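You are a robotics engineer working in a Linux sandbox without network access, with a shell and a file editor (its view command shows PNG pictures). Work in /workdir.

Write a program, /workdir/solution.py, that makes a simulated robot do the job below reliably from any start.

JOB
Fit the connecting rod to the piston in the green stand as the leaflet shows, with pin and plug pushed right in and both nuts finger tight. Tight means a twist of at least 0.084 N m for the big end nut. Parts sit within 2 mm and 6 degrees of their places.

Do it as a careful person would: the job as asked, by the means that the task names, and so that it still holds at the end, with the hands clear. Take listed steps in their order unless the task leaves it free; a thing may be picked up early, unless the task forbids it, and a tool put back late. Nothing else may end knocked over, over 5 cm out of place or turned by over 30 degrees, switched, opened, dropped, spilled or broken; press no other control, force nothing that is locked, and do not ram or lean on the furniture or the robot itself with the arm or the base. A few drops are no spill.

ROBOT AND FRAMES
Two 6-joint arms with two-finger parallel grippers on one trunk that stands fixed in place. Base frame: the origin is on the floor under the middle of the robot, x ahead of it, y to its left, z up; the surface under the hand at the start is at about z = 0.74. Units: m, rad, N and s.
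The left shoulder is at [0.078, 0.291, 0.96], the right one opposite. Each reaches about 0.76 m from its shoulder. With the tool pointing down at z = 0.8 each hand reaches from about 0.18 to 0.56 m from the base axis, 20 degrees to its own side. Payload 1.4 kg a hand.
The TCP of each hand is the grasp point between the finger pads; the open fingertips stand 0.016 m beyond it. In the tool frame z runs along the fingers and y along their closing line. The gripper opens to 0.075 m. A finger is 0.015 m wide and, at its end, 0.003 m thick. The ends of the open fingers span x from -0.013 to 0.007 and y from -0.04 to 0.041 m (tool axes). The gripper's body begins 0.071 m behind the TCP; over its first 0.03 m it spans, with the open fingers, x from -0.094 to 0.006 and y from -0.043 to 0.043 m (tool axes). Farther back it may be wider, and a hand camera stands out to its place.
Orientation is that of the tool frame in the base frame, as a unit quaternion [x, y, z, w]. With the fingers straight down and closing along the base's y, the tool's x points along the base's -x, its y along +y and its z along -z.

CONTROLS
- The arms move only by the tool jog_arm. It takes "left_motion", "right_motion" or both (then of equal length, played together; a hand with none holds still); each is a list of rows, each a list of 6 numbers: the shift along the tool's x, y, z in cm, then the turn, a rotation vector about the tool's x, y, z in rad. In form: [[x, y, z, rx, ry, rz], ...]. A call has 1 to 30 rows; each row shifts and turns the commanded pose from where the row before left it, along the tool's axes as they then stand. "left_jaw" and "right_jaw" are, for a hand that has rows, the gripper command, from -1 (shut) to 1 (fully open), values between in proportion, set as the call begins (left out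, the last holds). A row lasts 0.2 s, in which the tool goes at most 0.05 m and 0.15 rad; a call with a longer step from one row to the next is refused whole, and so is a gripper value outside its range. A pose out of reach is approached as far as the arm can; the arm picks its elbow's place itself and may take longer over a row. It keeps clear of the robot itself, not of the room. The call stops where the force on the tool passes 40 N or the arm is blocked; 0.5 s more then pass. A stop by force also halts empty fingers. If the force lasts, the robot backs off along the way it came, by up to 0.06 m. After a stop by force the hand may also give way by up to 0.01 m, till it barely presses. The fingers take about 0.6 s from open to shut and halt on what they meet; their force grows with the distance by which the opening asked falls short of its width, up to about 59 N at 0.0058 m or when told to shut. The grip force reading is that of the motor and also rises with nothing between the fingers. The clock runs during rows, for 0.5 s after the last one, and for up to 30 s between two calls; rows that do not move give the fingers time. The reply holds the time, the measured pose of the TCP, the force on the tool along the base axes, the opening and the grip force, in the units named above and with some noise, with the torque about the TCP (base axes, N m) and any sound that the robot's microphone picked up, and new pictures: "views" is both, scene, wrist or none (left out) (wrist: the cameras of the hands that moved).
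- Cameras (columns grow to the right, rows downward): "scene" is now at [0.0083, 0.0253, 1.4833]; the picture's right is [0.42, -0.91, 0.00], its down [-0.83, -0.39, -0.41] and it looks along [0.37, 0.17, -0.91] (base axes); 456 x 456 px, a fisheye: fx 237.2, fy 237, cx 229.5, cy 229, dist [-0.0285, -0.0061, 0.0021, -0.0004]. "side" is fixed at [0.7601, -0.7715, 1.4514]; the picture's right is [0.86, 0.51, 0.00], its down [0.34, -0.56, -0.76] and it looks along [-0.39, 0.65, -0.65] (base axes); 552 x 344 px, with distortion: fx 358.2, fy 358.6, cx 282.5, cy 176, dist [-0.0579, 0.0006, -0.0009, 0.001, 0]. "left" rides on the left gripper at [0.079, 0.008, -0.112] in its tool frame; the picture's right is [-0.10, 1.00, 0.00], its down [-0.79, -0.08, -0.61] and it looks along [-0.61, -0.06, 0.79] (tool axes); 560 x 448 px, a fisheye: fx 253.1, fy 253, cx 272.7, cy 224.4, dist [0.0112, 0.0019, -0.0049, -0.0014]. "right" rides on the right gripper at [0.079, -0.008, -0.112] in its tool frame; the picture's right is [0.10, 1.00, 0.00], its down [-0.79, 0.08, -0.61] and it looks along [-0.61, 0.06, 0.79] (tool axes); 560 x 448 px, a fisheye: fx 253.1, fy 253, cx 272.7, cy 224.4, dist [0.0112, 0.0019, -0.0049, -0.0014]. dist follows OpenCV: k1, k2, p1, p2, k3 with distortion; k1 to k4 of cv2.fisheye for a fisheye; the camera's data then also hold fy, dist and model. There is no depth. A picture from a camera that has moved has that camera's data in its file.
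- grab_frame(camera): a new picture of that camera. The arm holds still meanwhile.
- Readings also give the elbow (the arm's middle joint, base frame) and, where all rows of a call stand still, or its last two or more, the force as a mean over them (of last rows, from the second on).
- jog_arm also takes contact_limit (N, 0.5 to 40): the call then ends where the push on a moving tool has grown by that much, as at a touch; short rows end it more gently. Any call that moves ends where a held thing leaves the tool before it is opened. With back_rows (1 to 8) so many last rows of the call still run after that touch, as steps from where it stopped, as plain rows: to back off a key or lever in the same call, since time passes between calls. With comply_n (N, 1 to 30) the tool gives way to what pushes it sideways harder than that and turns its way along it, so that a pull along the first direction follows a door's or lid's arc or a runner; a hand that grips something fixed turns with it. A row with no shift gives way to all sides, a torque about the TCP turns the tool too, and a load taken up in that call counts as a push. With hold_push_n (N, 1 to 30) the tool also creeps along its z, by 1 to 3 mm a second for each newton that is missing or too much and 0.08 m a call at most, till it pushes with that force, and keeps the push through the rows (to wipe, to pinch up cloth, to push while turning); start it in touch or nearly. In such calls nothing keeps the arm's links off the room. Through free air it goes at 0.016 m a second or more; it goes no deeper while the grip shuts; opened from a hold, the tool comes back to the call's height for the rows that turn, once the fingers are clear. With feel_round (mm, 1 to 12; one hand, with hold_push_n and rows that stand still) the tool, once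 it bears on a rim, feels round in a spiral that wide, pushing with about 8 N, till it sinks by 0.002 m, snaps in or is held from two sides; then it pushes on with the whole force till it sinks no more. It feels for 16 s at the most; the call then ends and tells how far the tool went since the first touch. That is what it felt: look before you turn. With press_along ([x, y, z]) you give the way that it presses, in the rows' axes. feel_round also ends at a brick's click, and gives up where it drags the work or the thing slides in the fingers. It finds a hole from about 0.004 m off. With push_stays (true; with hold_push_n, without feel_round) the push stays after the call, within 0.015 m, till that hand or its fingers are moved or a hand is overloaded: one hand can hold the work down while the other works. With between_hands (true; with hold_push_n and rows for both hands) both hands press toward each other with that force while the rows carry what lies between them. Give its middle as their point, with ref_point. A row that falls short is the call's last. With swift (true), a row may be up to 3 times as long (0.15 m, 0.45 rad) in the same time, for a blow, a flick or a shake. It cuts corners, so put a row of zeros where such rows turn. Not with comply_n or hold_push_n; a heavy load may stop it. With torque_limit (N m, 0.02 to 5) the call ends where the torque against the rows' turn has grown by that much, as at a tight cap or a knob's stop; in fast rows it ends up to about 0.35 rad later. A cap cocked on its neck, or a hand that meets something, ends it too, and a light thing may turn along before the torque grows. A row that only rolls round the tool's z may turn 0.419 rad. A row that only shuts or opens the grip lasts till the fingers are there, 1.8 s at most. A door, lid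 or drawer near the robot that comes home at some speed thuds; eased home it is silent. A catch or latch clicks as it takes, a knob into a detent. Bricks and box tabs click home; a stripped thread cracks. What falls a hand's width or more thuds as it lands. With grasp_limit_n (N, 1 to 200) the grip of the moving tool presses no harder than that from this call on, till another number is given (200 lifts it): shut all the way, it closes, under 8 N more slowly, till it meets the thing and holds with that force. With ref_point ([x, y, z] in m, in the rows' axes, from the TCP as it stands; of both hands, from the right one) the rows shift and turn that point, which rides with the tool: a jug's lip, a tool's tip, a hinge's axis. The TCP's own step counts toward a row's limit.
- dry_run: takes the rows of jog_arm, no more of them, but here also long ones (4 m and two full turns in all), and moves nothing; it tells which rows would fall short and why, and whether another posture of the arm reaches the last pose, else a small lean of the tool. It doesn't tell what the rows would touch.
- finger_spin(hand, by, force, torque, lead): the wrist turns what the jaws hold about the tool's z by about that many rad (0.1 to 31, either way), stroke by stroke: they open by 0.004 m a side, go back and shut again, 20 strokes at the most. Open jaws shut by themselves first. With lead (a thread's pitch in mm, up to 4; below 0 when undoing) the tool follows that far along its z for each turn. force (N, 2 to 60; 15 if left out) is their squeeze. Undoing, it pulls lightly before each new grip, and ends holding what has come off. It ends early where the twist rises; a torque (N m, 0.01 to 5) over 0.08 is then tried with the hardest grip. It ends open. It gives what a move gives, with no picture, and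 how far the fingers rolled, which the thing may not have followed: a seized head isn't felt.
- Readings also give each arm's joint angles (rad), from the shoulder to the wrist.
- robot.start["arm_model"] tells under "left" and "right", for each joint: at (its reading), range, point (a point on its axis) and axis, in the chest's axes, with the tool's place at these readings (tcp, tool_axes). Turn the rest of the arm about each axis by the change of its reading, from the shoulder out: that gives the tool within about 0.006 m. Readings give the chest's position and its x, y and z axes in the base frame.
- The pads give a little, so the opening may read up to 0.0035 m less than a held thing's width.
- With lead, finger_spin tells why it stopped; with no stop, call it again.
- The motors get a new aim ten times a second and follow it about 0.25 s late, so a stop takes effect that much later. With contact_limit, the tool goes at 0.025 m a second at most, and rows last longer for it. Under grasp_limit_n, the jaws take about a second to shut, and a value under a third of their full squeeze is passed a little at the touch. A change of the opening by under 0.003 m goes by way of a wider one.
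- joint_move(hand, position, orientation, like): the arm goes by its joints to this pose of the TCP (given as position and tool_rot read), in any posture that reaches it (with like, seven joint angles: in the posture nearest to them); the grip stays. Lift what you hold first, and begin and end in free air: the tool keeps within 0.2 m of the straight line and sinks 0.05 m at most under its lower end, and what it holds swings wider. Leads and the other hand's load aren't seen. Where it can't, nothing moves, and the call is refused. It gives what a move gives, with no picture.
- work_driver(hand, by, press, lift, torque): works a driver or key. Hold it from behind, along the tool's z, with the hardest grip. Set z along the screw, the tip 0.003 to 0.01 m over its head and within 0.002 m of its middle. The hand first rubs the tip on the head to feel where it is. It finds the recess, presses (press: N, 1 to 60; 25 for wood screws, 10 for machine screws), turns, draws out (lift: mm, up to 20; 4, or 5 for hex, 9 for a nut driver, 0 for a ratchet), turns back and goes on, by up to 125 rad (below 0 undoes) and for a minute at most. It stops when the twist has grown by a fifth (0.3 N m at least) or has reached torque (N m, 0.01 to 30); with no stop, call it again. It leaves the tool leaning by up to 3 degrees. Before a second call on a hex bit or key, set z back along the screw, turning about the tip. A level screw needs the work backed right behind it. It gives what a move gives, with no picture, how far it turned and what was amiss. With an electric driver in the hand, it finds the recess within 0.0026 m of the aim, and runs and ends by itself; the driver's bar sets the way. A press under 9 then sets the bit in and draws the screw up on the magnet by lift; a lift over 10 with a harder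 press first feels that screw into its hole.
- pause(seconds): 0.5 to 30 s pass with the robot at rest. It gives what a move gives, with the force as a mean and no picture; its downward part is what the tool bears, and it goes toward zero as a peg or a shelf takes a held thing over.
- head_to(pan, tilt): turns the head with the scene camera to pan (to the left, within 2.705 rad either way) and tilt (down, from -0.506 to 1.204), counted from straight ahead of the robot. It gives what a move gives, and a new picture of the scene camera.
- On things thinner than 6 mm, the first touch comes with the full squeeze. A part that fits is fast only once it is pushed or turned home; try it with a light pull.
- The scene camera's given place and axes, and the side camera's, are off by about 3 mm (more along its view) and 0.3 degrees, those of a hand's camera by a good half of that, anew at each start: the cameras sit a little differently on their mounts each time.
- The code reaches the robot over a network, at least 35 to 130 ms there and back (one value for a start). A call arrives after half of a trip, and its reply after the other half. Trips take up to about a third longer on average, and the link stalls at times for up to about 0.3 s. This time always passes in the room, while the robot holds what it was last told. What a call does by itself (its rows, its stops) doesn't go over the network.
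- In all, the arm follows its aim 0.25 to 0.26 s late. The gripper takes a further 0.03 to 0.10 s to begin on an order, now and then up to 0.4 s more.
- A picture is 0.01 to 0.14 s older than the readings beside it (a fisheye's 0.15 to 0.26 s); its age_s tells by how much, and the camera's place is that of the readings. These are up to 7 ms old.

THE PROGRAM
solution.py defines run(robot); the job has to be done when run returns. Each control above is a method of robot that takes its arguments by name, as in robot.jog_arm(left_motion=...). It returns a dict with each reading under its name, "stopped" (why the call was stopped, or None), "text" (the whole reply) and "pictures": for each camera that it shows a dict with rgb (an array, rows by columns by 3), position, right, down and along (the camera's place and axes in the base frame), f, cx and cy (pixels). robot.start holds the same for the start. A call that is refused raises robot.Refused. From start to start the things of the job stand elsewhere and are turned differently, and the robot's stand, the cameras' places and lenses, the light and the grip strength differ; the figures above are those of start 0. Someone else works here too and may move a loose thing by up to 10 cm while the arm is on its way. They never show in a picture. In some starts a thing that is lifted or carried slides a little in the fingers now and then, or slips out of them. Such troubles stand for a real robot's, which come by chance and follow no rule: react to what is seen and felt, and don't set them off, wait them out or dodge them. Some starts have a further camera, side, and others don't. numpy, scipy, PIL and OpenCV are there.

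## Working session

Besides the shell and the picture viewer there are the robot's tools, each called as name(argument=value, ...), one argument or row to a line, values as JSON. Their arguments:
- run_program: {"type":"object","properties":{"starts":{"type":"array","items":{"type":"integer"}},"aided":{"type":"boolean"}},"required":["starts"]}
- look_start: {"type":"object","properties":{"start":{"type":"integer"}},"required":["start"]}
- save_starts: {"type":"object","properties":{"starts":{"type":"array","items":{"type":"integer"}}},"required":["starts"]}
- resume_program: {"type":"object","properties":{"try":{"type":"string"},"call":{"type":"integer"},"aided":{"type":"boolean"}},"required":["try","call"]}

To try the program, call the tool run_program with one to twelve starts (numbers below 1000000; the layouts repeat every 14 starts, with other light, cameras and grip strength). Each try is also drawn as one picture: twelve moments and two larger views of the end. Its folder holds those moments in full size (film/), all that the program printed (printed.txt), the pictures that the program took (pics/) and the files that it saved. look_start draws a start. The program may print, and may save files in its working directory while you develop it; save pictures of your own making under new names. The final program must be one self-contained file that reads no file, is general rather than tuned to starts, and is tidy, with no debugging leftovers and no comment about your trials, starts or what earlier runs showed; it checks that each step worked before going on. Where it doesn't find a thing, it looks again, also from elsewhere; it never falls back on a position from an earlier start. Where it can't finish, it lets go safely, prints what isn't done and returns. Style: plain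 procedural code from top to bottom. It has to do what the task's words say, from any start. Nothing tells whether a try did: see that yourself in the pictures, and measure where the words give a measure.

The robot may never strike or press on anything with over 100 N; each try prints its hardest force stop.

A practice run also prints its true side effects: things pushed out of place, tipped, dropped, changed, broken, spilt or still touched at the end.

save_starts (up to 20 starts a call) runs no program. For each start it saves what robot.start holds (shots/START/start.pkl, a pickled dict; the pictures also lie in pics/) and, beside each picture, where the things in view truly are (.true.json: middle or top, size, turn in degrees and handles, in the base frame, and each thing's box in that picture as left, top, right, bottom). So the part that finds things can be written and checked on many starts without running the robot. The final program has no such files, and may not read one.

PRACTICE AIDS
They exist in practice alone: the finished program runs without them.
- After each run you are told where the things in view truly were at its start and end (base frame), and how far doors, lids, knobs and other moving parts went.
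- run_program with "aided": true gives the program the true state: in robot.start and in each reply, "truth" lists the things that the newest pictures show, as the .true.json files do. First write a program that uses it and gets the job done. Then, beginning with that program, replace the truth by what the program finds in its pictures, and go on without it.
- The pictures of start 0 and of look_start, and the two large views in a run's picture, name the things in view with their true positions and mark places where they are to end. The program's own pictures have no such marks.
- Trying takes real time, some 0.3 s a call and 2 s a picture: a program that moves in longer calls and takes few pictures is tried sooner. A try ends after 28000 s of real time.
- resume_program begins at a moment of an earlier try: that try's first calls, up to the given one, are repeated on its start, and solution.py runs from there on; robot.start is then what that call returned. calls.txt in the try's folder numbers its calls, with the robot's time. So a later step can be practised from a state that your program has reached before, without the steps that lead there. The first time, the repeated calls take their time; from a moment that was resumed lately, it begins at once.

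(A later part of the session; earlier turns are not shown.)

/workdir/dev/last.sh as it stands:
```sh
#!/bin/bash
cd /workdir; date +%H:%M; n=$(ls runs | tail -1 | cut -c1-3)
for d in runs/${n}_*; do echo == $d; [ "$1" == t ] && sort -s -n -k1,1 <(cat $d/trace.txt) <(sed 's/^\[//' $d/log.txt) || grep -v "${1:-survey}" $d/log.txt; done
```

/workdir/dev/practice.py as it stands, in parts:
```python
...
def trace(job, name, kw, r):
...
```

```bash
cd /workdir; cat src/20_mesh* src/40_vision* src/45_spot*
```

```text
# ---------------------------------------------------------------- meshes

def loft(rings, paint, closed=False):
    """A solid whose skin runs through a row of equal polygons (mm): its triangles and its edges."""
    rings = np.asarray(rings, float) * MM
    n, m = rings.shape[:2]
    corners = rings.reshape(-1, 3)
    faces = [[i * m + j, i * m + (j + 1) % m, (i + 1) % n * m + (j + 1) % m, (i + 1) % n * m + j]
             for i in range(n if closed else n - 1) for j in range(m)]
    if not closed:
        faces += [list(range(m))[::-1], list(range((n - 1) * m, n * m))]
    owner = np.array([k for k, f in enumerate(faces) for _ in f[2:]])
    tri = corners[[[f[0], f[i], f[i + 1]] for f in faces for i in range(1, len(f) - 1)]]
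    area = np.cross(tri[:, 1] - tri[:, 0], tri[:, 2] - tri[:, 0]) * np.sign(np.linalg.det(tri).sum())
    normal = np.zeros((len(faces), 3))
    np.add.at(normal, owner, area / MM ** 2)
    normal = unit(normal)
    sides = {}
    for k, f in enumerate(faces):
        for a, b in zip(f, f[1:] + f[:1]):
            sides.setdefault((min(a, b), max(a, b)), []).append(k)
    return dict(tri=tri, normal=normal[owner], sign=np.sign((area * normal[owner]).sum(1)),
                tri_paint=np.full(len(tri), paint), edge=corners[list(sides)],
                flanks=normal[list(sides.values())], paint=np.full(len(sides), paint))


def join(*solids):
    return {key: np.concatenate([s[key] for s in solids]) for key in solids[0]}


def placed(solid, T):
    return dict(solid, tri=apply(T, solid["tri"]), edge=apply(T, solid["edge"]),
                normal=solid["normal"] @ T[:3, :3].T, flanks=solid["flanks"] @ T[:3, :3].T)


def plate(outline, x0, x1, paint):
    """An outline in y and z, drawn out along x."""
    return loft([[(x, y, z) for y, z in outline] for x in (x0, x1)], paint)


def cuboid(x, y, z, paint):
    return plate([(y[0], z[0]), (y[1], z[0]), (y[1], z[1]), (y[0], z[1])], *x, paint)


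def round_z(profile, paint, at=(0, 0), n=24):
    """A profile in radius and z, turned about an upright axis."""
    return loft([[(at[0] + r * np.cos(a), at[1] + r * np.sin(a), z) for r, z in profile]
                 for a in np.arange(n) * 2 * np.pi / n], paint, closed=True)


def round_x(profile, paint, half=0):
    """A profile in radius and x, turned about x: all round, or its upper (1) or lower (-1) half."""
    angles = np.linspace(0, half * np.pi, 17) if half else np.arange(24) * np.pi / 12
    return loft([[(x, r * np.cos(a), r * np.sin(a)) for r, x in profile] for a in angles], paint, closed=not half)


def tube(inner, outer, start, end):
    return [(inner, start), (outer, start), (outer, end), (inner, end)]


def hexagon(flats, z0, z1, paint, at=(0, 0), phase=0.0):
    r = flats / np.sqrt(3)
    return loft([[(at[0] + r * np.cos(a), at[1] + r * np.sin(a), z) for a in phase + np.arange(6) * np.pi / 3]
                 for z in (z0, z1)], paint)


def mirrored(half):
    return half + [(-y, z) for y, z in half[::-1]]


# ---------------------------------------------------------------- cameras

def make_view(picture, camera_pose):
    """A picture with the pose of its camera; 'masks' lists meshes that hide things in it."""
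    image = picture["rgb"].astype(np.float32)
    fine = image - cv2.GaussianBlur(image, (0, 0), 1.5)
    grain = 1.5 * np.median(np.abs(fine[image.sum(2) > 60]))
    return dict(image=image, grain=max(grain, 0.7), T=camera_pose, masks=[], dist=np.array(picture["dist"]),
                focal=np.array([picture["f"], picture["fy"]]), centre=np.array([picture["cx"], picture["cy"]]))


def stated_pose(picture):
    return pose(square(np.array([picture["right"], picture["down"], picture["along"]]).T), picture["position"])


def fisheye(view, angle):
    k, a2 = view["dist"], angle ** 2
    return 1 + a2 * (k[0] + a2 * (k[1] + a2 * (k[2] + a2 * k[3])))


def project(view, points):
    p = (points - view["T"][:3, 3]) @ view["T"][:3, :3]
    r = np.hypot(p[..., 0], p[..., 1]) + 1e-12
    angle = np.minimum(np.arctan2(r, p[..., 2]), 1.4)
    return p[..., :2] * (angle * fisheye(view, angle) / r)[..., None] * view["focal"] + view["centre"]


def rays(view, pixels):
    d = (pixels - view["centre"]) / view["focal"]
    angle = r = np.minimum(norm(d), 1.3)
    for _ in range(4):
        angle = r / fisheye(view, angle)
    local = np.concatenate([unit(d) * np.sin(angle)[..., None], np.cos(angle)[..., None]], -1)
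    return local @ view["T"][:3, :3].T


def on_level(view, pixels, z):
    """Where the pixels' rays meet a level plane."""
    d, eye = rays(view, pixels), view["T"][:3, 3]
    return eye + d * ((z - eye[2]) / np.minimum(d[..., 2], -1e-3))[..., None]


def in_frame(view, pixels, border=4):
    size = np.array(view["image"].shape[1::-1])
    inside = ((pixels > border) & (pixels < size - 1 - border)).all(-1)
    return inside & (norm((pixels - view["centre"]) / view["focal"]) < 1.04)


def lookup(image, pixels):
    pixels = pixels.astype(np.float32)
    return cv2.remap(image, pixels[..., 0], pixels[..., 1], cv2.INTER_LINEAR, borderMode=cv2.BORDER_REPLICATE)


# ---------------------------------------------------------------- fitting meshes to the edges in pictures

def hidden(eye, points, solid, slack=0.4 * MM):
    """Which points the solid hides from the eye."""
    corners = solid["tri"] - eye
    volume = np.linalg.det(corners)
    front = ((corners[:, 0] * solid["normal"]).sum(1) < 0) & (np.abs(volume) > 1e-13)
    corners = corners[front]
    dual = np.cross(corners[:, [1, 2, 0]], corners[:, [2, 0, 1]]) / volume[front, None, None]
    sight = points - eye
    sight = (sight - slack * unit(sight)).T
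    a, b, c = (dual[:, i] @ sight for i in range(3))
    return solid["sign"][front] @ ((a > 0) & (b > 0) & (c > 0) & (a + b + c > 1)) > 0


def edge_samples(view, solid, masks=(), spacing=3.0):
    """Points on the visible edges of a placed solid, with each edge's outward normal in the picture."""
    eye = view["T"][:3, 3]
    facing = np.einsum("efk,ek->ef", solid["flanks"], eye - solid["edge"].mean(1)) > 0
    rim = facing[:, 0] != facing[:, 1]
    crease = facing.all(1) & ((solid["flanks"][:, 0] * solid["flanks"][:, 1]).sum(1) < 0.85)
    chosen = np.flatnonzero((rim | crease) & (solid["paint"] != UNSEEN))
    ends = project(view, solid["edge"][chosen])
    length = norm(ends[:, 1] - ends[:, 0]) + 1e-6
    run = np.cumsum(length)
    marks = np.arange(spacing / 2, run[-1], spacing)
    which = np.searchsorted(run, marks)
    index, share = chosen[which], 1 - (run[which] - marks) / length[which]
    a, b = solid["edge"][index, 0], solid["edge"][index, 1]
    point = a + share[:, None] * (b - a)
    lifted = point + 0.05 * MM * unit(solid["flanks"][index].sum(1))
    pixel = project(view, point)
    normal = unit(project(view, point + 0.1 * MM * unit(b - a)) - pixel)[:, ::-1] * [1, -1]
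    normal *= np.where(((project(view, lifted) - pixel) * normal).sum(1) < 0, -1, 1)[:, None]
    keep = in_frame(view, pixel)
    for other in (solid, *masks, *view["masks"]):
        keep[keep] = ~hidden(eye, lifted[keep], other)
    found = dict(point=point, pixel=pixel, normal=normal, rim=rim[index], paint=solid["paint"][index],
                 index=index, share=share)
    return {key: value[keep] for key, value in found.items()}


def edge_offsets(view, samples, reach):
    """For each sample, how far along its normal the picture has an edge, and how clear that is (0 to 1)."""
    normal, step = samples["normal"], 0.5
    offsets = np.arange(-reach - 1.5, reach + 1.6, step)
    line = samples["pixel"][:, None] + offsets[:, None] * normal[:, None]
    tangent = (normal[:, ::-1] * [1, -1])[:, None]
    profile = sum(lookup(view["image"], line + side * tangent) for side in (-1.2, 0, 1.2)) / 3
    profile = profile ** 2 / (2 * profile.mean((1, 2), keepdims=True) + 2)
    slope = profile[:, 3:] - profile[:, :-3]
    grey = slope.mean(2, keepdims=True)
    slope = np.sqrt(grey[..., 0] ** 2 + 3 * ((slope - grey) ** 2).mean(2))
    before, here, after = slope[:, :-2], slope[:, 1:-1], slope[:, 2:]
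    offsets = (offsets[3:] + offsets[:-3])[1:-1] / 2
    clear = here ** 2 / (here ** 2 + (2 + 2 * view["grain"]) ** 2)
    merit = ((here >= before) & (here > after)) * clear * here ** 0.3 * np.exp(-(offsets / reach) ** 2)
    best = (np.arange(len(merit)), merit.argmax(1))
    peak = 0.5 * (after - before)[best] / np.maximum((2 * here - before - after)[best], 1e-6)
    return offsets[best[1]] + step * np.clip(peak, -0.5, 0.5), clear[best] ** 2 * (merit[best] > 0)


def crowded(samples):
    """Samples with another edge so near that the picture blurs the two into one."""
    apart = samples["pixel"][None] - samples["pixel"][:, None]
    normal = samples["normal"]
    across = np.abs((apart * normal[:, None]).sum(2))
    return ((across > 0.6) & (across < 2.8) & (norm(apart) < 3.2) & (np.abs(normal @ normal.T) > 0.9)).any(1)


def pixel_rates(view, samples, about):
    """How far each sample moves along its normal (px) as its solid is nudged about a point."""
    point, normal = samples["point"], samples["normal"]
    rate = np.stack([((project(view, point + 1e-5 * e) - samples["pixel"]) * normal).sum(1) for e in np.eye(3)], 1)
    return np.hstack([rate, np.cross(point - about, rate)]) / 1e-5


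def edge_terms(view, solid, masks, reach):
    """Samples of a placed solid, their offsets to the picture's edges (px), and their weights."""
    samples = edge_samples(view, solid, masks, spacing=2.0 if reach < 3 else 3.0)
    if "only" in view:
        keep = samples["rim"] & (samples["paint"] == view["only"])
        samples = {key: value[keep] for key, value in samples.items()}
    if not len(samples["point"]):
        return samples, np.zeros(0), np.zeros(0)
    offset, clear = edge_offsets(view, samples, reach)
    trust = np.where(crowded(samples), 0.15, 1.0) * np.where(samples["rim"], 1.0, 0.5)
    samples["match"] = np.sqrt(clear) * np.exp(-0.5 * (offset / 0.7) ** 2)
    samples["trust"] = trust
    return samples, offset, clear * trust


def fit(views, solid, guess, covariance, masks=(), reaches=(7, 5, 4, 3, 2.5, 2, 2), begin=None):
    """The pose of a solid, near the guess, that lays its edges on those in the views.

    Returns the pose, the information that the pictures hold about it, and the share of edges that match."""
    T = guess if begin is None else begin
    stiffness = np.linalg.inv(covariance)
    for reach in reaches:
        here = placed(solid, T)
        terms = [(view, *edge_terms(view, here, masks, reach)) for view in views]
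        terms = [t for t in terms if len(t[2])]
        if sum(len(t[2]) for t in terms) < 8:
            return guess, np.zeros((6, 6)), 0.0
        rates = np.vstack([pixel_rates(view, samples, T[:3, 3]) for view, samples, _, _ in terms])
        offset, weight = (np.concatenate([t[i] for t in terms]) for i in (2, 3))
        step = np.zeros(6)
        for scale in reach * np.array([0.6, 0.4, 0.25, 0.25]):
            w = weight / (1 + ((offset - rates @ step) / scale) ** 2) ** 2 / (0.3 * reach) ** 2
            information = rates.T @ (rates * w[:, None])
            step = np.linalg.solve(information + stiffness, rates.T @ (w * offset) + stiffness @ between(T, guess))
        T = nudge(T, step)
    match, trust = (np.concatenate([t[1][key] for t in terms]) for key in ("match", "trust"))
    return T, information, float(match @ trust / trust.sum())


def search(view, solid, guess, covariance, masks):
    """Like fit, from several beginnings where the guess may be many pixels off."""
    middle = apply(guess, solid["edge"].mean((0, 1)))
    pixel = project(view, middle)
    rates = (project(view, middle + 1e-4 * np.eye(3)) - pixel).T / 1e-4 @ carried(middle - guess[:3, 3])[:3]
    doubt = np.sqrt(np.linalg.eigvalsh(rates @ covariance @ rates.T)[-1])
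    masks = [m for m in masks if overlap(view, placed(solid, guess), m, 3 * doubt + 8)]
    if doubt < 2.5:
        return fit([view], solid, guess, covariance, masks, reaches=(5, 4, 3, 2.5, 2, 2))
    steps = likely_shifts(view, edge_samples(view, placed(solid, guess), masks), int(min(3 * doubt, 60)))
    fits = [fit([view], solid, guess, covariance, masks, begin=swung(view, guess, pixel, step)) for step in steps]
    return max(fits, key=lambda f: f[2] - 0.004 * between(guess, f[0]) @ np.linalg.solve(covariance, between(guess, f[0])))


def overlap(view, a, b, border):
    a, b = project(view, a["edge"][:, 0]), project(view, b["edge"][:, 0])
    return (a.min(0) < b.max(0) + border).all() and (b.min(0) < a.max(0) + border).all()


def edge_maps(view):
    """For each of six directions, how clearly the picture has an edge across it."""
    if "edges" not in view:
        image = cv2.GaussianBlur(view["image"], (0, 0), 0.8)
        dx, dy = (cv2.Sobel(image, cv2.CV_32F, *order) / 8 for order in ((1, 0), (0, 1)))
        xx, xy, yy = (dx * dx).sum(2), (dx * dy).sum(2), (dy * dy).sum(2)
        floor = 3 * (1 + view["grain"]) ** 2
        view["edges"] = [cv2.GaussianBlur(np.float32((np.cos(a) * (xx - yy) + np.sin(a) * 2 * xy) / (xx + yy + floor)),
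                                          (0, 0), 1.0) for a in np.arange(6) * np.pi / 3]
    return view["edges"]


def gathered(shade, pixels, weights, reach):
    """For each shift up to the reach, what the weighted pixels gather from a one-channel image."""
    spots = np.round(pixels).astype(int)
    low = spots.min(0)
    stamp = np.zeros(np.ptp(spots, axis=0)[::-1] + 1, np.float32)
    np.add.at(stamp, tuple((spots - low).T[::-1]), weights)
    size = np.array(stamp.shape[::-1]) + 2 * reach
    patch = cv2.warpAffine(shade, np.c_[np.eye(2), reach - low], tuple(map(int, size)), flags=cv2.INTER_NEAREST)
    return cv2.matchTemplate(patch, stamp, cv2.TM_CCORR)


def likely_shifts(view, samples, reach):
    """No shift, and the two shifts (px) that lay the samples best on the picture's edges."""
    sector = np.round(np.arctan2(*samples["normal"].T[::-1]) / (np.pi / 6)).astype(int) % 6
    total = np.zeros((2 * reach + 1,) * 2, np.float32)
    for i in np.unique(sector):
        total += gathered(edge_maps(view)[i], samples["pixel"][sector == i], 1.0, reach)
    steps = [np.zeros(2)]
    for _ in range(2):
        at = cv2.minMaxLoc(total)[3]
        cv2.circle(total, at, 6, -1e9, -1)
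        steps += [np.subtract(at, reach)] * int(norm(np.subtract(at, reach)) > 3)
    return steps


def swung(view, T, pixel, step):
    """T swung about the camera so that what showed at a pixel shows a step away."""
    a, b = rays(view, np.array([pixel, pixel + step]))
    return turn(unit(np.cross(a, b)) * np.arccos(min(a @ b, 1)), view["T"][:3, 3]) @ T


# ---------------------------------------------------------------- spotting things on the bench by colour and outline

PAINT = dict(stand=GREEN, leaflet=CREAM, block=CREAM, rod=STEEL, cap=STEEL, pin=STEEL, shell=COPPER, plug=COPPER,
             nut=BLACK)
SPOTTED = dict(block=0.5, rod=0.42, cap=0.33, pin=0.3, shell=0.15, plug=0.1, nut=0.25)

# The ways in which each thing can rest on the bench, the usual one first, and the turn after which each repeats.
ON_END, UPSIDE_DOWN, HALF_TURN = turn(-EY * 90 * DEG), turn(EX * np.pi), turn(EZ * np.pi)
RESTS = dict(
    stand=[(shift(), 180)], leaflet=[(shift(), 360)], block=[(shift(), 180)], rod=[(shift(z=9.3) @ ON_END, 360)],
    cap=[(shift(), 180), (shift(z=12.5) @ ON_END, 360), (shift(z=23.8) @ UPSIDE_DOWN, 180)],
    shell=[(shift(z=20), 180), (shift(z=12.5) @ ON_END, 360), (UPSIDE_DOWN, 180)],
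    pin=[(shift(z=7.9), 180)], plug=[(shift(z=8.1), 360), (shift(z=10) @ ON_END, 15)],
    nut=[(shift(), 60), (shift(z=6.5) @ turn(EX * 90 * DEG), 180)])


def grown(mask, border):
    return cv2.dilate(np.uint8(mask), np.ones((2 * border + 1,) * 2, np.uint8)) > 0


def silhouette(view, solid, border=0):
    """A mask of the pixels that a placed solid covers, and where its corner lies in the picture."""
    front = ((solid["tri"][:, 0] - view["T"][:3, 3]) * solid["normal"]).sum(1) < 0
    corners = project(view, solid["tri"][front])
    low = np.floor(corners.min((0, 1))).astype(int) - border
    count = np.zeros(2 * (np.ceil(corners.max((0, 1))).astype(int) + border + 1 - low)[::-1], np.int16)
    for triangle, sign in zip(np.int32((corners - low + 0.25) * 32), solid["sign"][front]):
        count += cv2.fillConvexPoly(np.zeros_like(count), triangle, int(sign), shift=4)
    return cv2.resize(np.float32(count > 0), None, fx=0.5, fy=0.5, interpolation=cv2.INTER_AREA) > 0.6, low


def covered(view, solids, border):
    """A mask of the whole picture: the pixels on or near these solids."""
    mask = np.zeros(view["image"].shape[:2], np.uint8)
    for solid in solids:
        ahead = ((solid["tri"] - view["T"][:3, 3]) @ view["T"][:3, 2] > 0.02).all(1)
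        for triangle in project(view, solid["tri"][ahead]):
            cv2.fillConvexPoly(mask, np.int32(triangle * 16), 1, shift=4)
    return grown(mask, border)


def paint_maps(view, known, area):
    """How much each pixel looks like each paint and like bare bench, within an area and apart from known solids.

    An area is a pose on the bench and half its length and width."""
    pixels = np.moveaxis(np.indices(view["image"].shape[:2])[::-1], 0, -1).astype(float)
    free = in_frame(view, pixels) & ~covered(view, known, 1) & ~covered(view, view["masks"], 4)
    free &= (np.abs(apply(inv(area[0]), on_level(view, pixels, BENCH))[..., :2]) < area[1]).all(-1)
    r, g, b = np.moveaxis(np.log(cv2.GaussianBlur(view["image"], (0, 0), 0.6) + 6), -1, 0)
    light, warm, green = (r + g + b) / 3, r - b, g - (r + b) / 2
    bare = free & (warm <= np.percentile(warm[free], 45) + 0.05) if free.any() else ~free
    near = cv2.GaussianBlur(np.float32(bare), (0, 0), 14) + 1e-4
    light, warm, green = (x - np.median(x[bare]) for x in (light, warm, green))
    light, warm = (x - cv2.GaussianBlur(np.float32(x * bare), (0, 0), 14) / near for x in (light, warm))

    def ramp(x, low, high):
        return np.float32(np.clip((x - low) / (high - low), 0, 1))

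    copper, leafy = ramp(warm, 0.55, 0.9), ramp(green, 0.1, 0.25) * ramp(warm, 0.6, 0.4)
    maps = {GREEN: leafy, COPPER: copper, BLACK: ramp(light, -0.2, -0.6) * (1 - leafy) * (1 - copper),
            CREAM: ramp(light, 0.1, 0.3) * ramp(warm, 0.1, 0.25), STEEL: ramp(warm, 0.07, 0.2) * (1 - leafy)}
    bench = ramp(np.abs(light), 0.4, 0.2) * ramp(warm, 0.2, 0.07)
    return {paint: shade * free for paint, shade in maps.items()}, np.where(free, bench, np.float32(0.1))


def spot(view, sort, known, area, rests):
    """Likely resting poses of a sort of thing in an area, best first, each with a score up to 1."""
    maps, bench = paint_maps(view, known, area)
    shade, solid, found = maps[PAINT[sort]], MESH[sort], []
    size = np.sort(np.ptp(solid["edge"], axis=(0, 1))) * view["focal"][0] / norm((view["T"] - area[0])[:3, 3])
    heat = cv2.GaussianBlur(shade, (0, 0), size[1] / 4) * cv2.blur(bench, (int(2 * size[2]) + 3,) * 2)
    rim = int(np.clip(size[0] / 4, 2, 6))
    for _ in range(6):
        _, peak, _, pixel = cv2.minMaxLoc(heat)
        cv2.circle(heat, pixel, int(0.6 * size[2] + 2), 0, -1)
        if peak < 0.02:
            break
        tried = []
        for rest, period in rests:
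            for yaw in np.arange(0, period, 10) * DEG:
                T = turn(EZ * yaw) @ rest
                centre = (apply(T, solid["edge"]).min((0, 1)) + apply(T, solid["edge"]).max((0, 1))) / 2
                T[:3, 3] += on_level(view, np.array(pixel), BENCH + centre[2]) - centre
                inside, low = silhouette(view, placed(solid, T), rim + 2)
                ring = grown(inside, rim + 1) & ~grown(inside, 1)
                if not inside.any():
                    continue
                reach = int(0.35 * size[2] + 2)
                a, b = (gathered(image, np.argwhere(mask)[:, ::-1] + low, 1 / mask.sum(), reach)
                        for image, mask in ((shade, inside), (0.5 * (bench + 1 - shade), ring)))
                _, score, _, at = cv2.minMaxLoc(a * b * b)
                ends = on_level(view, np.array([pixel, np.add(pixel, at) - reach]), BENCH + centre[2])
                tried.append((score, pose(p=ends[1] - ends[0]) @ T))
        found += sorted(tried, key=lambda entry: -entry[0])[:1]
    return sorted(found, key=lambda entry: -entry[0])


def best_fit(view, solid, guesses, covariance, masks, random, rounds):
    """The best of many fits that begin near the guesses, or near the best one so far."""
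    fits = [fit([view], solid, T, covariance, masks) for T in guesses]
    for _ in range(rounds):
        T = nudge(max(fits, key=lambda f: f[2])[0], random.multivariate_normal(np.zeros(6), covariance))
        fits.append(fit([view], solid, T, covariance, masks))
    T, _, score = max(fits, key=lambda f: f[2], default=(None, None, 0.0))
    return T, score
```

```bash
cd /workdir; cat > dev/t14.py <<'E'
import glob,re,numpy as np
np.set_printoptions(precision=1,suppress=True,linewidth=200)
rows=[]
for f in sorted(glob.glob('runs/0[12]*/trace.txt')):
    for l in open(f):
        p=l.split('|'); h=p[0].split()
        if h[1][0]!='j' : continue
        n=int(h[1][1:]); dq=np.array(p[1].split()[1:],float); e=np.array(p[2].split()[1:],float)
        rows.append((f,h[2],n,dq,e))
for st in ('start0','start2'):
  for hand in 'lr':
    R=[r for r in rows if st in r[0] and r[1]==hand and 7<r[2]<30 and r[2]!=14]
    if not R: continue
    dq=np.array([r[3] for r in R]); e=np.array([r[4] for r in R])
    print(st,hand,len(R))
    for s in (1,-1):
        print('  way',s,np.array([np.median(e[s*dq[:,j]>15,j]) if (s*dq[:,j]>15).any() else np.nan for j in range(6)]), 'mad',np.array([1.5*np.median(np.abs(e[s*dq[:,j]>15,j]-np.median(e[s*dq[:,j]>15,j]))) if (s*dq[:,j]>15).any() else np.nan for j in range(6)]))
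E
python3 dev/t14.py 2>/dev/null; dev/last.sh t | tail -70 | cut -c1-220
```

```text
start0 l 83
  way 1 [  0.   -4.  -10.5   3.    0.    1.5] mad [ 1.5 11.2 12.  10.5 10.5  4.5]
  way -1 [  1.   -6.  -13.5   2.    1.    1. ] mad [ 3.  10.5 13.5 10.5  6.   3. ]
start0 r 70
  way 1 [ 0.  -5.  -5.5 -1.5  1.   0. ] mad [ 1.5  5.2  5.2 11.2  4.5  3.8]
  way -1 [ 0. -2. -2.  2. -1.  0.] mad [ 3.   4.5  6.  10.5  3.   4.5]
start2 l 22
  way 1 [ 1.  -3.  -4.  -1.   1.5 -4.5] mad [1.5 7.5 4.5 4.5 1.5 2.2]
  way -1 [ 0.5 -4.   2.5 -2.  -3.   3. ] mad [1.5 3.  6.  6.  4.5 1.5]
start2 r 14
  way 1 [ 1.5 -6.  -1.   2.   3.   0. ] mad [1.5 3.  2.2 4.5 6.  3. ]
  way -1 [ 0.  -6.  -1.5  0.5 -4.   2. ] mad [ 0.8  4.5 10.5  2.2  1.5  3. ]
335 596s 426s]   fit ['nut'] 0.60 [-0.1  0.3  0.6  0.8 29.5  7.4]
335 596s 426s] CHECKPOINT nut1
336 j20 r tip 3.9 23.5 215.4 | dq 632 -151 -431 523 1083 1101 | e 2 -4 0 -6 -1 -2 | g 12.2 28 | F 0 -1 1
337 j0 r tip 4.1 23.2 215.7 | dq 1 -0 0 0 -0 0 | e 1 -4 -0 -6 -1 -2 | g 12.2 29 | F -0 -1 -0
338 601s 435s]   fit ['stand'] 0.74 [-0.3 -0.7 -0.8 -0.4  1.4 -0.4]
338 601s 435s]   fit ['piston'] 0.77 [ 1.3 -0.  -2.4  0.2  0.3 -0.1]
338 601s 435s]   fit ['rod'] 0.73 [-0.7  0.4  0.8  1.   0.6  1.1]
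338 601s 435s]   fit ['nut'] 0.67 [ -0.5   0.1  -1.7  -0.7 -56.5   0.2]
339 j7 r tip 4.8 24.3 203.1 | dq -13 76 -122 101 -48 12 | e 2 -8 4 -8 8 1 | g 12.2 28 | F 0 0 -0
340 604s 440s]   fit ['stand'] 0.71 [ 1.1 -2.1 -0.1 -1.7 -0.8 -1.6]
340 604s 440s]   fit ['piston'] 0.77 [ 1.4 -0.9 -1.9 -1.1 -0.2 -0.4]
340 604s 440s]   fit ['rod'] 0.71 [-1.  -0.   1.5 -0.1  0.2 -0.2]
340 604s 440s]   fit ['nut'] 0.67 [-0.  -0.   0.1 -0.1  0.3 -1. ]
340 604s 440s] near [-0.4 -0.4 19. ] [-0.   0.7  0.2] lag [ 2.2 -8.   3.6 -7.6  7.5  1.5]
341 j2 r tip 6.3 30.1 205.5 | dq 5 -1 2 -21 2 0 | e -3 -1 -4 -8 -2 -0 | g 12.2 28 | F 2 1 0
342 j2 r tip 5.5 26.0 201.3 | dq -0 1 11 3 13 -0 | e 0 -2 -13 29 18 0 | g 12.2 29 | F 4 4 2
343 j2 r tip 4.5 25.8 211.2 | dq 0 -20 4 2 1 0 | e -0 -20 -6 23 -1 -0 | g 12.2 28 | F 3 2 -0
344 j2 r tip 5.4 27.5 205.4 | dq 2 6 12 -18 0 1 | e -1 35 -14 -7 -0 -1 | g 12.2 29 | F -2 -0 -1
345 j2 r tip 3.9 26.3 199.8 | dq 1 3 11 0 -2 -1 | e -0 32 -13 29 2 1 | g 12.2 28 | F -0 1 1
346 j2 r tip 4.8 24.5 199.7 | dq -2 2 -3 3 1 1 | e 1 -37 1 -3 20 -1 | g 12.2 28 | F 1 2 -1
347 j2 r tip 5.7 25.3 204.1 | dq -1 -4 -5 -1 1 -0 | e 1 -36 2 -19 -1 0 | g 12.2 28 | F 0 0 -0
347 611s 451s]   trim True 7 [ 0.7 -0.1  0.5]
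348 j5 r tip 4.7 26.3 192.9 | dq 1 15 8 -6 -2 1 | e -1 32 -10 6 2 -1 | g 12.2 28 | F -3 -2 1
348 612s 453s] on [0.3 0.1 8.9] [('big end nut', [0.57, 0.026, 0.929], -30.0, 1), ('big end nut', [0.617, -0.313, 0.746], 2.0, 0)]
349 j6 r tip 3.6 28.1 192.8 | dq 5 -7 16 -13 3 2 | e -2 -4 33 -28 -7 -1 | g 12.2 28 | F 1 2 4
349 614s 457s]   work 0.5 0 [-1.   2.   8.7]
350 j14 r tip 3.9 27.0 193.0 | dq -0 -4 8 -5 4 3 | e -3 29 28 23 -21 -7 | g 12.2 28 | F -1 -1 5
350 617s 464s]   work 1.5 0.7 [-0.7  1.2  8.9]
351 617s 466s]   fit ['stand'] 0.69 [-0.3  1.1 -0.1  0.8  0.4  1.4]
351 617s 466s]   fit ['piston'] 0.76 [ 0.2  0.2 -1.2  0.4  1.   0.1]
351 617s 466s]   fit ['rod'] 0.67 [-0.3  0.4  0.3  0.4  0.   0.6]
351 617s 466s] on [-0.4  0.5  9. ] [('big end nut', [0.57, 0.026, 0.929], -31.0, 0), ('big end nut', [0.617, -0.313, 0.746], 2.0, 0)]
351 617s 466s] CHECKPOINT nuton
352 j12 r tip 3.3 34.9 192.6 | dq -180 -78 165 -170 -868 -908 | e -7 39 -12 68 -4 -21 | g 12.2 29 | F -3 -1 1
352 621s 473s] swing 60 None [1.7 3.7 8.4] [ 0.3 -0.7 59.9] 12.200000000000001 [('big end nut', [0.569, 0.026, 0.929], -27.0, 1)]
353 j16 r tip 10.5 25.2 193.1 | dq 173 70 -137 123 866 896 | e 8 42 -17 75 3 16 | g 12.2 28 | F -1 -2 1
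353 624s 481s] swing 0 0 [ 6.2 -0.7  8.8] [ 0.1 -1.2 -0.3] 12.200000000000001 [('big end nut', [0.569, 0.026, 0.929], -88.0, 1)]
353 624s 481s] CHECKPOINT nutturned
354 j2 r tip 10.0 25.5 192.6 | dq 1 2 -3 3 1 2 | e -1 -3 0 -3 -1 -2 | g 12.2 28 | F 0 0 -2
355 j14 r tip -0.3 27.9 186.7 | dq -179 -74 150 -102 -861 -908 | e -3 29 -26 20 -13 -12 | g 27.1 0 | F -4 -2 -1
355 629s 487s] swing 60 27 [-2.2 -3.4  2.8] [-0.3  1.  59.7] 27.099999999999998 [('big end nut', [0.57, 0.026, 0.929], -88.0, 0)]
356 629s 489s]   fit ['stand'] 0.69 [-2.4 -1.  -1.1 -1.7  5.3  1.4]
356 629s 489s]   fit ['piston'] 0.72 [ 0.5  1.1 -2.6 -0.2  0.6 -0.2]
356 629s 490s]   fit ['rod'] 0.62 [-0.2  0.  -0.2  0.4  2.   0.5]
357 j16 r tip 4.4 26.4 188.3 | dq 181 66 -129 111 846 918 | e 5 45 -11 46 17 5 | g 12.4 27 | F -3 -4 2
357 634s 499s] swing 0 0 [-0.6  0.4  3.8] [ 0.3  0.2 -0.1] 12.399999999999999 [('big end nut', [0.57, 0.026, 0.928], -149.0, 0)]
358 j2 r tip 4.7 25.1 187.9 | dq -2 2 -4 3 1 1 | e 1 -3 1 -3 -1 -1 | g 12.4 27 | F 0 1 0
359 j14 r tip -0.3 28.1 181.8 | dq -182 -69 154 -132 -851 -921 | e -3 28 -26 21 -10 -10 | g 26.5 0 | F -4 -2 -1
359 638s 506s] swing 60 27 [-2.5 -3.2 -2.3] [-0.2  1.  59.9] 26.5 [('big end nut', [0.57, 0.026, 0.928], -149.0, 0)]
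360 638s 508s]   fit ['stand'] 0.69 [-0.9 -0.8 -0.4 -1.   1.9  1.7]
360 638s 508s]   fit ['piston'] 0.71 [ 0.7  0.9 -2.3 -0.3  0.2 -0.1]
360 638s 508s]   fit ['rod'] 0.60 [-0.4 -0.1  0.4  0.   0.6 -0.1]
360 638s 508s]   fit ['rod'] 0.60 [-0.4 -0.1  0.2 -1.3  0.7 -0.6]
361 j16 r tip 2.7 26.6 182.0 | dq 184 62 -120 106 852 921 | e 3 46 -14 43 15 3 | g 12.6 30 | F -4 -4 2
361 643s 519s] swing 0 0 [-2.2  0.7 -2.4] [ 0.2  0.3 -0.1] 12.6 [('big end nut', [0.57, 0.027, 0.928], 150.0, 0)]
362 j2 r tip 1.9 27.5 182.1 | dq 2 4 -10 8 1 3 | e -1 -5 7 -8 -1 -2 | g 12.6 29 | F 2 2 2
363 j14 r tip 0.0 28.7 175.9 | dq -184 -62 144 -132 -854 -926 | e -3 23 -17 16 -10 -9 | g 26.7 0 | F -4 -2 -1
363 648s 526s] swing 60 27 [-2.1 -2.6 -8.2] [-0.2  1.1 60. ] 26.7 [('big end nut', [0.57, 0.026, 0.928], 150.0, 0)]
364 648s 528s]   fit ['stand'] 0.68 [-1.7 -1.4 -1.1 -3.   4.2 -0.1]
364 648s 528s]   fit ['piston'] 0.73 [ 0.4  0.9 -2.5 -0.3  0.9 -0.3]
364 648s 528s]   fit ['rod'] 0.61 [-0.4  0.   0.1  0.2  0.8  0.1]
364 648s 529s]   fit ['rod'] 0.60 [-1.1 -1.2  1.  -0.7  1.9 -0.6]
365 j16 r tip 11.2 26.7 178.8 | dq 179 56 -97 54 862 909 | e 8 47 -27 90 7 17 | g 13.8 29 | F -1 -3 1
365 653s 540s] swing 0 0 [ 6.6  0.5 -5.9] [ 0.5 -1.6 -0.2] 13.799999999999999 [('big end nut', [0.569, 0.026, 0.928], 101.0, 1)]
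366 j2 r tip 10.7 27.2 178.3 | dq 3 1 -1 -1 4 1 | e -1 -3 -1 1 -3 -1 | g 13.8 29 | F 3 1 3
367 j14 r tip 0.7 28.3 172.6 | dq -180 -66 133 -87 -863 -906 | e -3 32 -35 35 -13 -12 | g 26.7 0 | F -4 -2 -1
367 658s 550s] swing 60 27 [ -1.5  -2.9 -11.8] [-0.2  0.6 59.7] 26.7 [('big end nut', [0.57, 0.026, 0.928], 101.0, 0)]
368 658s 552s]   fit ['stand'] 0.68 [-0.4  0.1  0.1  0.4  0.7  1.3]
368 658s 552s]   fit ['piston'] 0.69 [ 0.6  1.2 -2.   0.3  0.4 -0.2]
368 658s 553s]   fit ['rod'] 0.64 [-0.2  0.3 -0.3  0.2  0.9  0.2]
```

```bash
cd /workdir; cat dev/pv.py dev/lib.py | head -120; ls runs/022_start0/*.pkl runs/023_start0/*.pkl runs/016_start0/p01*; grep -v "fit \[\|survey" runs/022_start0/log.txt | cut -c1-200
```

```text
# usage: pv.py dir n [n...] [names=a,b] [zoom=name] [raw=1]: overlays of beliefs
exec(open('/workdir/dev/lib.py').read())
log=print
o=dict(a.split('=') for a in sys.argv if '=' in a); A=[a for a in sys.argv[1:] if '=' not in a]
ims=[]; size=tuple(map(int,o.get('size','600x500').split('x')))
for n in A:
    if 'start' in n: d=n; continue
    P=pickle.load(open(f'runs/{d}/p{int(n):04d}.pkl','rb')); job=P['job']
    hand=[h for h in P['pictures']][0]; pic=P['pictures'][hand]
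    if hand=='scene': v=make_view(pic,stated_pose(pic))
    else:
        arm=job[hand]; v=make_view(pic,None); v['arm']=arm; aimed(job,v)
        for nm in o.get('sight','').split(','):
            if nm=='held': sight_held(job,v,spread(1.5,[2,5,2]))
            elif nm: sight(job,v,nm.replace('_',' '))
        aimed(job,v)
    names=[x.replace('_',' ') for x in o.get('names','stand').split(',')]
    box=None
    if 'zoom' in o:
        if o['zoom']=='all': box=[0,0,*v['image'].shape[1::-1]]
        else:
            z=o['zoom'].replace('_',' '); px=project(v,placed(MESH[kind(z)],where(job,z))['edge'][:,0]); m=float(o.get('m',25)); box=[*(px.min(0)-m),*(px.max(0)+m)]
    sol=[placed(MESH[kind(x)],where(job,x)) for x in names]
    if 'raw' in o: sol=[placed(MESH['nut'],shift(0,0,5000))]
    ims.append(draw(v,sol,box=box,size=size,flip=hand!='scene'))
sheet(ims,int(o.get('cols',2)))
import pickle,glob,json,os,sys,time
for f in sorted(glob.glob('/workdir/src/*.py')): exec(compile(open(f).read(),f,'exec'))
np.set_printoptions(precision=1,suppress=True,linewidth=220)
_s=open('/workdir/dev/vt.py').read(); exec(_s[_s.index('def draw'):_s.index('def bundle')])
runs/016_start0/p0146.pkl
runs/016_start0/p0149.pkl
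runs/016_start0/p0150.pkl
runs/016_start0/p0152.pkl
runs/016_start0/p0154.pkl
runs/016_start0/p0156.pkl
runs/016_start0/p0158.pkl
runs/016_start0/p0166.pkl
runs/016_start0/p0168.pkl
runs/016_start0/p0170.pkl
runs/022_start0/ck_cap.pkl
runs/022_start0/ck_capdone.pkl
runs/022_start0/ck_pin.pkl
runs/022_start0/ck_pindone.pkl
runs/022_start0/ck_plug.pkl
runs/022_start0/ck_plugdone.pkl
runs/022_start0/ck_shell.pkl
runs/022_start0/ck_shelldone.pkl
runs/022_start0/p0150.pkl
runs/022_start0/p0154.pkl
runs/022_start0/p0161.pkl
runs/022_start0/p0164.pkl
runs/022_start0/p0166.pkl
runs/022_start0/p0200.pkl
runs/022_start0/p0202.pkl
runs/022_start0/p0205.pkl
runs/022_start0/p0210.pkl
runs/022_start0/p0213.pkl
runs/022_start0/p0215.pkl
runs/022_start0/p0227.pkl
runs/022_start0/p0233.pkl
runs/022_start0/p0236.pkl
runs/022_start0/p0239.pkl
runs/022_start0/p0246.pkl
runs/022_start0/p0250.pkl
runs/022_start0/p0252.pkl
runs/022_start0/p0260.pkl
runs/022_start0/p0271.pkl
runs/022_start0/p0283.pkl
runs/022_start0/p0287.pkl
runs/022_start0/p0290.pkl
runs/022_start0/p0295.pkl
runs/022_start0/p0300.pkl
runs/022_start0/p0313.pkl
runs/022_start0/p0317.pkl
runs/023_start0/ck_cap.pkl
runs/023_start0/ck_capdone.pkl
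runs/023_start0/ck_nut1.pkl
runs/023_start0/ck_nuton.pkl
runs/023_start0/ck_nutturned.pkl
runs/023_start0/p0288.pkl
runs/023_start0/p0291.pkl
runs/023_start0/p0298.pkl
runs/023_start0/p0301.pkl
runs/023_start0/p0303.pkl
runs/023_start0/p0321.pkl
runs/023_start0/p0325.pkl
runs/023_start0/p0327.pkl
runs/023_start0/p0330.pkl
runs/023_start0/p0335.pkl
runs/023_start0/p0338.pkl
runs/023_start0/p0340.pkl
runs/023_start0/p0351.pkl
runs/023_start0/p0356.pkl
runs/023_start0/p0360.pkl
runs/023_start0/p0364.pkl
runs/023_start0/p0368.pkl
[150 274s 15s] recognise block 2 0.9184273925007808
[150 274s 15s] plan pin right None
[158 289s 32s]   trim True 3 [ 0.   0.8 -0. ]
[159 291s 35s]   shut 14.7 [-0.2  0.4  0.2]
[160 294s 41s] grasp pin right 14.7 [ 0.2  0.  -0.2  0.   0.   0. ]
[161 294s 42s] CHECKPOINT pin
[166 301s 55s] near [-52.1  -3.4  -3.9] [-0.5  1.  -0.1] lag [ 2.7 -8.4 -0.  -6.5  0.4  2.5]
[172 307s 64s]   trim True 6 [-0.5 -0.4 -0.6]
[180 315s 77s]   trim True 8 [1.2 0.  0.6]
[181 316s 79s]   trim True 1 [ 0.6 -0.8  0.7]
[181 316s 79s] enter 0 0 [-45.1  -0.8   0.6]
[182 318s 82s]   work 0.5 0 [ 3.7 -0.2  1.2]
[183 319s 85s]   work 1 0 [-6.2 -0.2 -0.4]
[184 321s 88s]   work 1 0 [-1.8 -0.2 -0.4]
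[185 323s 91s]   work 1 0 [-1.5 -0.1  0. ]
[186 326s 98s]   work 3 1 [ 1.3 -1.8 -0. ]
[189 331s 104s] pin -1.2602838272424386 [('gudgeon pin', [0.551, 0.0, 0.786], -90.0, 90)]
[195 338s 110s]   trim True 4 [-0.6  1.  -1. ]
[196 340s 112s]   work 0.5 0 [-10.8  -0.1   5.2]
[197 342s 114s]   work 0.5 0 [-3.8 -0.5  1.7]
[198 344s 116s]   work 0.5 0 [ 1.9 -0.1  1.5]
[198 344s 116s] poked -1.9303882370797392
[200 346s 120s] pin [('gudgeon pin', [0.565, 0.0, 0.786], -90.0, 90)] [('engine piston', [0.571, 0.0, 0.781], -90.0, 0)]
[200 346s 120s] CHECKPOINT pindone
[202 353s 128s] recognise block 2 0.8850958297413941
[202 353s 129s] plan plug right None
[207 364s 139s]   trim True 1 [0.6 0.3 0.7]
[208 366s 140s]   shut 14.5 [-1.1 -0.5  0.1]
[209 369s 144s] grasp plug right 14.5 [ 1.1  0.  -0.1  0.   0.   0. ]
[210 369s 145s] CHECKPOINT plug
[215 378s 159s] near [-28.5  -2.3  -4.7] [-0.8  1.   0.2] lag [ -1.8  -4.5  -4.4 -16.3   2.5   0.9]
[216 379s 161s]   trim True 1 [-0.1  0.9  0.4]
[218 381s 163s]   trim True 2 [-0.4  0.1  0.6]
[220 383s 165s]   trim True 2 [ 1.3 -0.1  0. ]
[220 383s 165s] enter 0 0 [-16.4  -0.1   0. ]
[221 385s 168s]   work 0.2 0 [-1.3 -1.6  0.7]
[222 386s 170s]   work 0.2 0 [-0.5 -0.   0.8]
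[223 389s 175s]   work 1 0.7 [ 0.2 -0.8 -0. ]
[227 394s 183s] plug [('pin plug', [0.467, -0.069, 0.747], -141.0, 73)] [('gudgeon pin', [0.571, 0.0, 0.786], -90.0, 90)]
[230 399s 187s]   trim True 1 [-0.2  0.2  0.8]
[231 401s 189s]   work 1 0 [-0.1  0.5  8.4]
[231 401s 189s] poked 0.13684637792456997
[233 404s 194s] plug [('gudgeon pin', [0.571, 0.0, 0.786], -91.0, 90), ('pin plug', [0.467, -0.069, 0.747], -141.0, 73), ('engine piston', [0.57, 0.0, 0.781], -91.0, 0), ('pin block', [0.462, -0.167, 
[233 404s 194s] CHECKPOINT plugdone
[236 413s 205s] recognise shell 16 0.9408093858135197
[236 413s 205s] plan shell right None
[243 427s 219s]   trim True 3 [ 0.6  0.5 -0.2]
[244 428s 220s]   shut 38.6 [-0.1 -1.   0.5]
[245 432s 224s] grasp shell right 38.6 [ 0.1  0.  -0.5  0.   0.   0. ]
[246 432s 226s] CHECKPOINT shell
[252 445s 246s] near [-1.   0.2 18. ] [ 0.   0.8 -0.1] lag [ 0.5 -5.3  2.2 -9.4  2.4 -0.6]
[255 448s 251s]   trim True 3 [-0.6 -0.4  0. ]
[256 450s 253s] enter 0 0 [-0.6 -0.   8.1]
[257 451s 255s]   work 0.3 0 [-0.7  0.3  2.1]
[258 454s 260s]   work 1 0.7 [-0.8  0.4  2. ]
[264 461s 271s]   trim True 4 [-0.4 -0.3  1.2]
[265 462s 273s] enter 2 0 [ 2.5 -0.6 14. ]
[266 464s 276s]   work 0.3 0 [ 0.8 -0.9  6.1]
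[267 466s 278s]   work 0.3 0 [ 0.9 -0.9  5.4]
[268 469s 285s]   work 1 0.7 [-2.7  0.4  1.6]
[269 473s 292s]   work 1 0.7 [-2.3 -0.5  1.6]
[276 480s 304s]   trim True 5 [-0.4  0.7  1.6]
[277 482s 307s] enter -2 0 [-0.9 -0.3  7. ]
[278 483s 309s]   work 0.3 0 [ 2.  -0.3  1.1]
[279 487s 315s]   work 1 0.7 [ 2.2 -0.7  0.9]
[283 492s 323s] shell [('bearing shell', [0.571, 0.0, 0.881], -90.0, 1)]
[283 492s 323s] CHECKPOINT shelldone
[287 506s 339s] recognise cap 2 0.8706776120117405
[287 506s 340s] plan cap left None
[292 516s 353s]   trim True 1 [-0.1 -0.7 -1. ]
[293 518s 356s]   shut 66.0 [ 1.3 -0.4  0.4]
[294 521s 360s] grasp cap left 66.0 [-1.3  0.  -0.4  0.   0.   0. ]
[295 521s 362s] CHECKPOINT cap
[296 524s 368s] NOTE jog_arm stopped in row 13 (left hand): the held thing left the tool; the commanded pose is now the measured one heard: thud | stopped in row 13 (left hand): the held thing left th
[301 531s 378s]   trim True 1 [ 0.4 -0.   0.3]
[302 532s 379s] enter 0 0 [ 1.2 -0.5 42.5]
[303 534s 381s]   work 1 0 [ 0.9  0.3 -3.1]
[304 536s 383s]   work 1 0 [ 0.2  0.2 25.3]
[305 538s 384s]   work 1 0 [ 1.  -0.4 23.2]
[306 540s 386s]   work 1 0 [ 1.8 -1.4 19.7]
[307 541s 388s]   work 1 0 [ 1.3 -1.1 11.3]
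[308 543s 390s]   work 1 0 [ 1.1 -0.8  3.2]
[309 545s 392s]   work 1 0 [-0.7  0.8 -4.5]
[313 551s 402s] cap [('rod cap', [0.475, 0.239, 0.75], 49.0, 90)] [('bearing shell', [0.543, -0.002, 0.895], -90.0, 1)]
[313 551s 402s] CHECKPOINT capdone
[317 565s 424s] recognise nut 1 16 0.7185908833108452
[317 565s 515s] Traceback (most recent call last):
  File "solution.py", line 1727, in run
    try: f(robot)
         ~^^^^^^^
  File "solution.py", line 1743, in run
    arm = pick(job, 'nut 1'); checkpoint(job, 'nut1')
  File "solution.py", line 1462, in pick
    (arm, S, G, width, _), place = (direct, None) if direct else handier_place(job, name, fitting)
                                                                 ~~~~~~~~~~~~~^^^^^^^^^^^^^^^^^^^^
  File "solution.py", line 1409, in handier_place
    raise Unfinished("no hand can take the %s where it lies" % name)
<run_path>.Unfinished: no hand can take the nut 1 where it lies
```

```bash
cd /workdir; python3 dev/pv.py 022_start0 166 200 215 233 names=piston zoom=piston m=20 raw=1 size=480x400 cols=2 && cp v/a.png v/b.png; python3 dev/pv.py 022_start0 283 023_start0 321 351 368 names=rod zoom=rod m=10 raw=1 size=480x480 cols=2
```

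```text
(no output)
```

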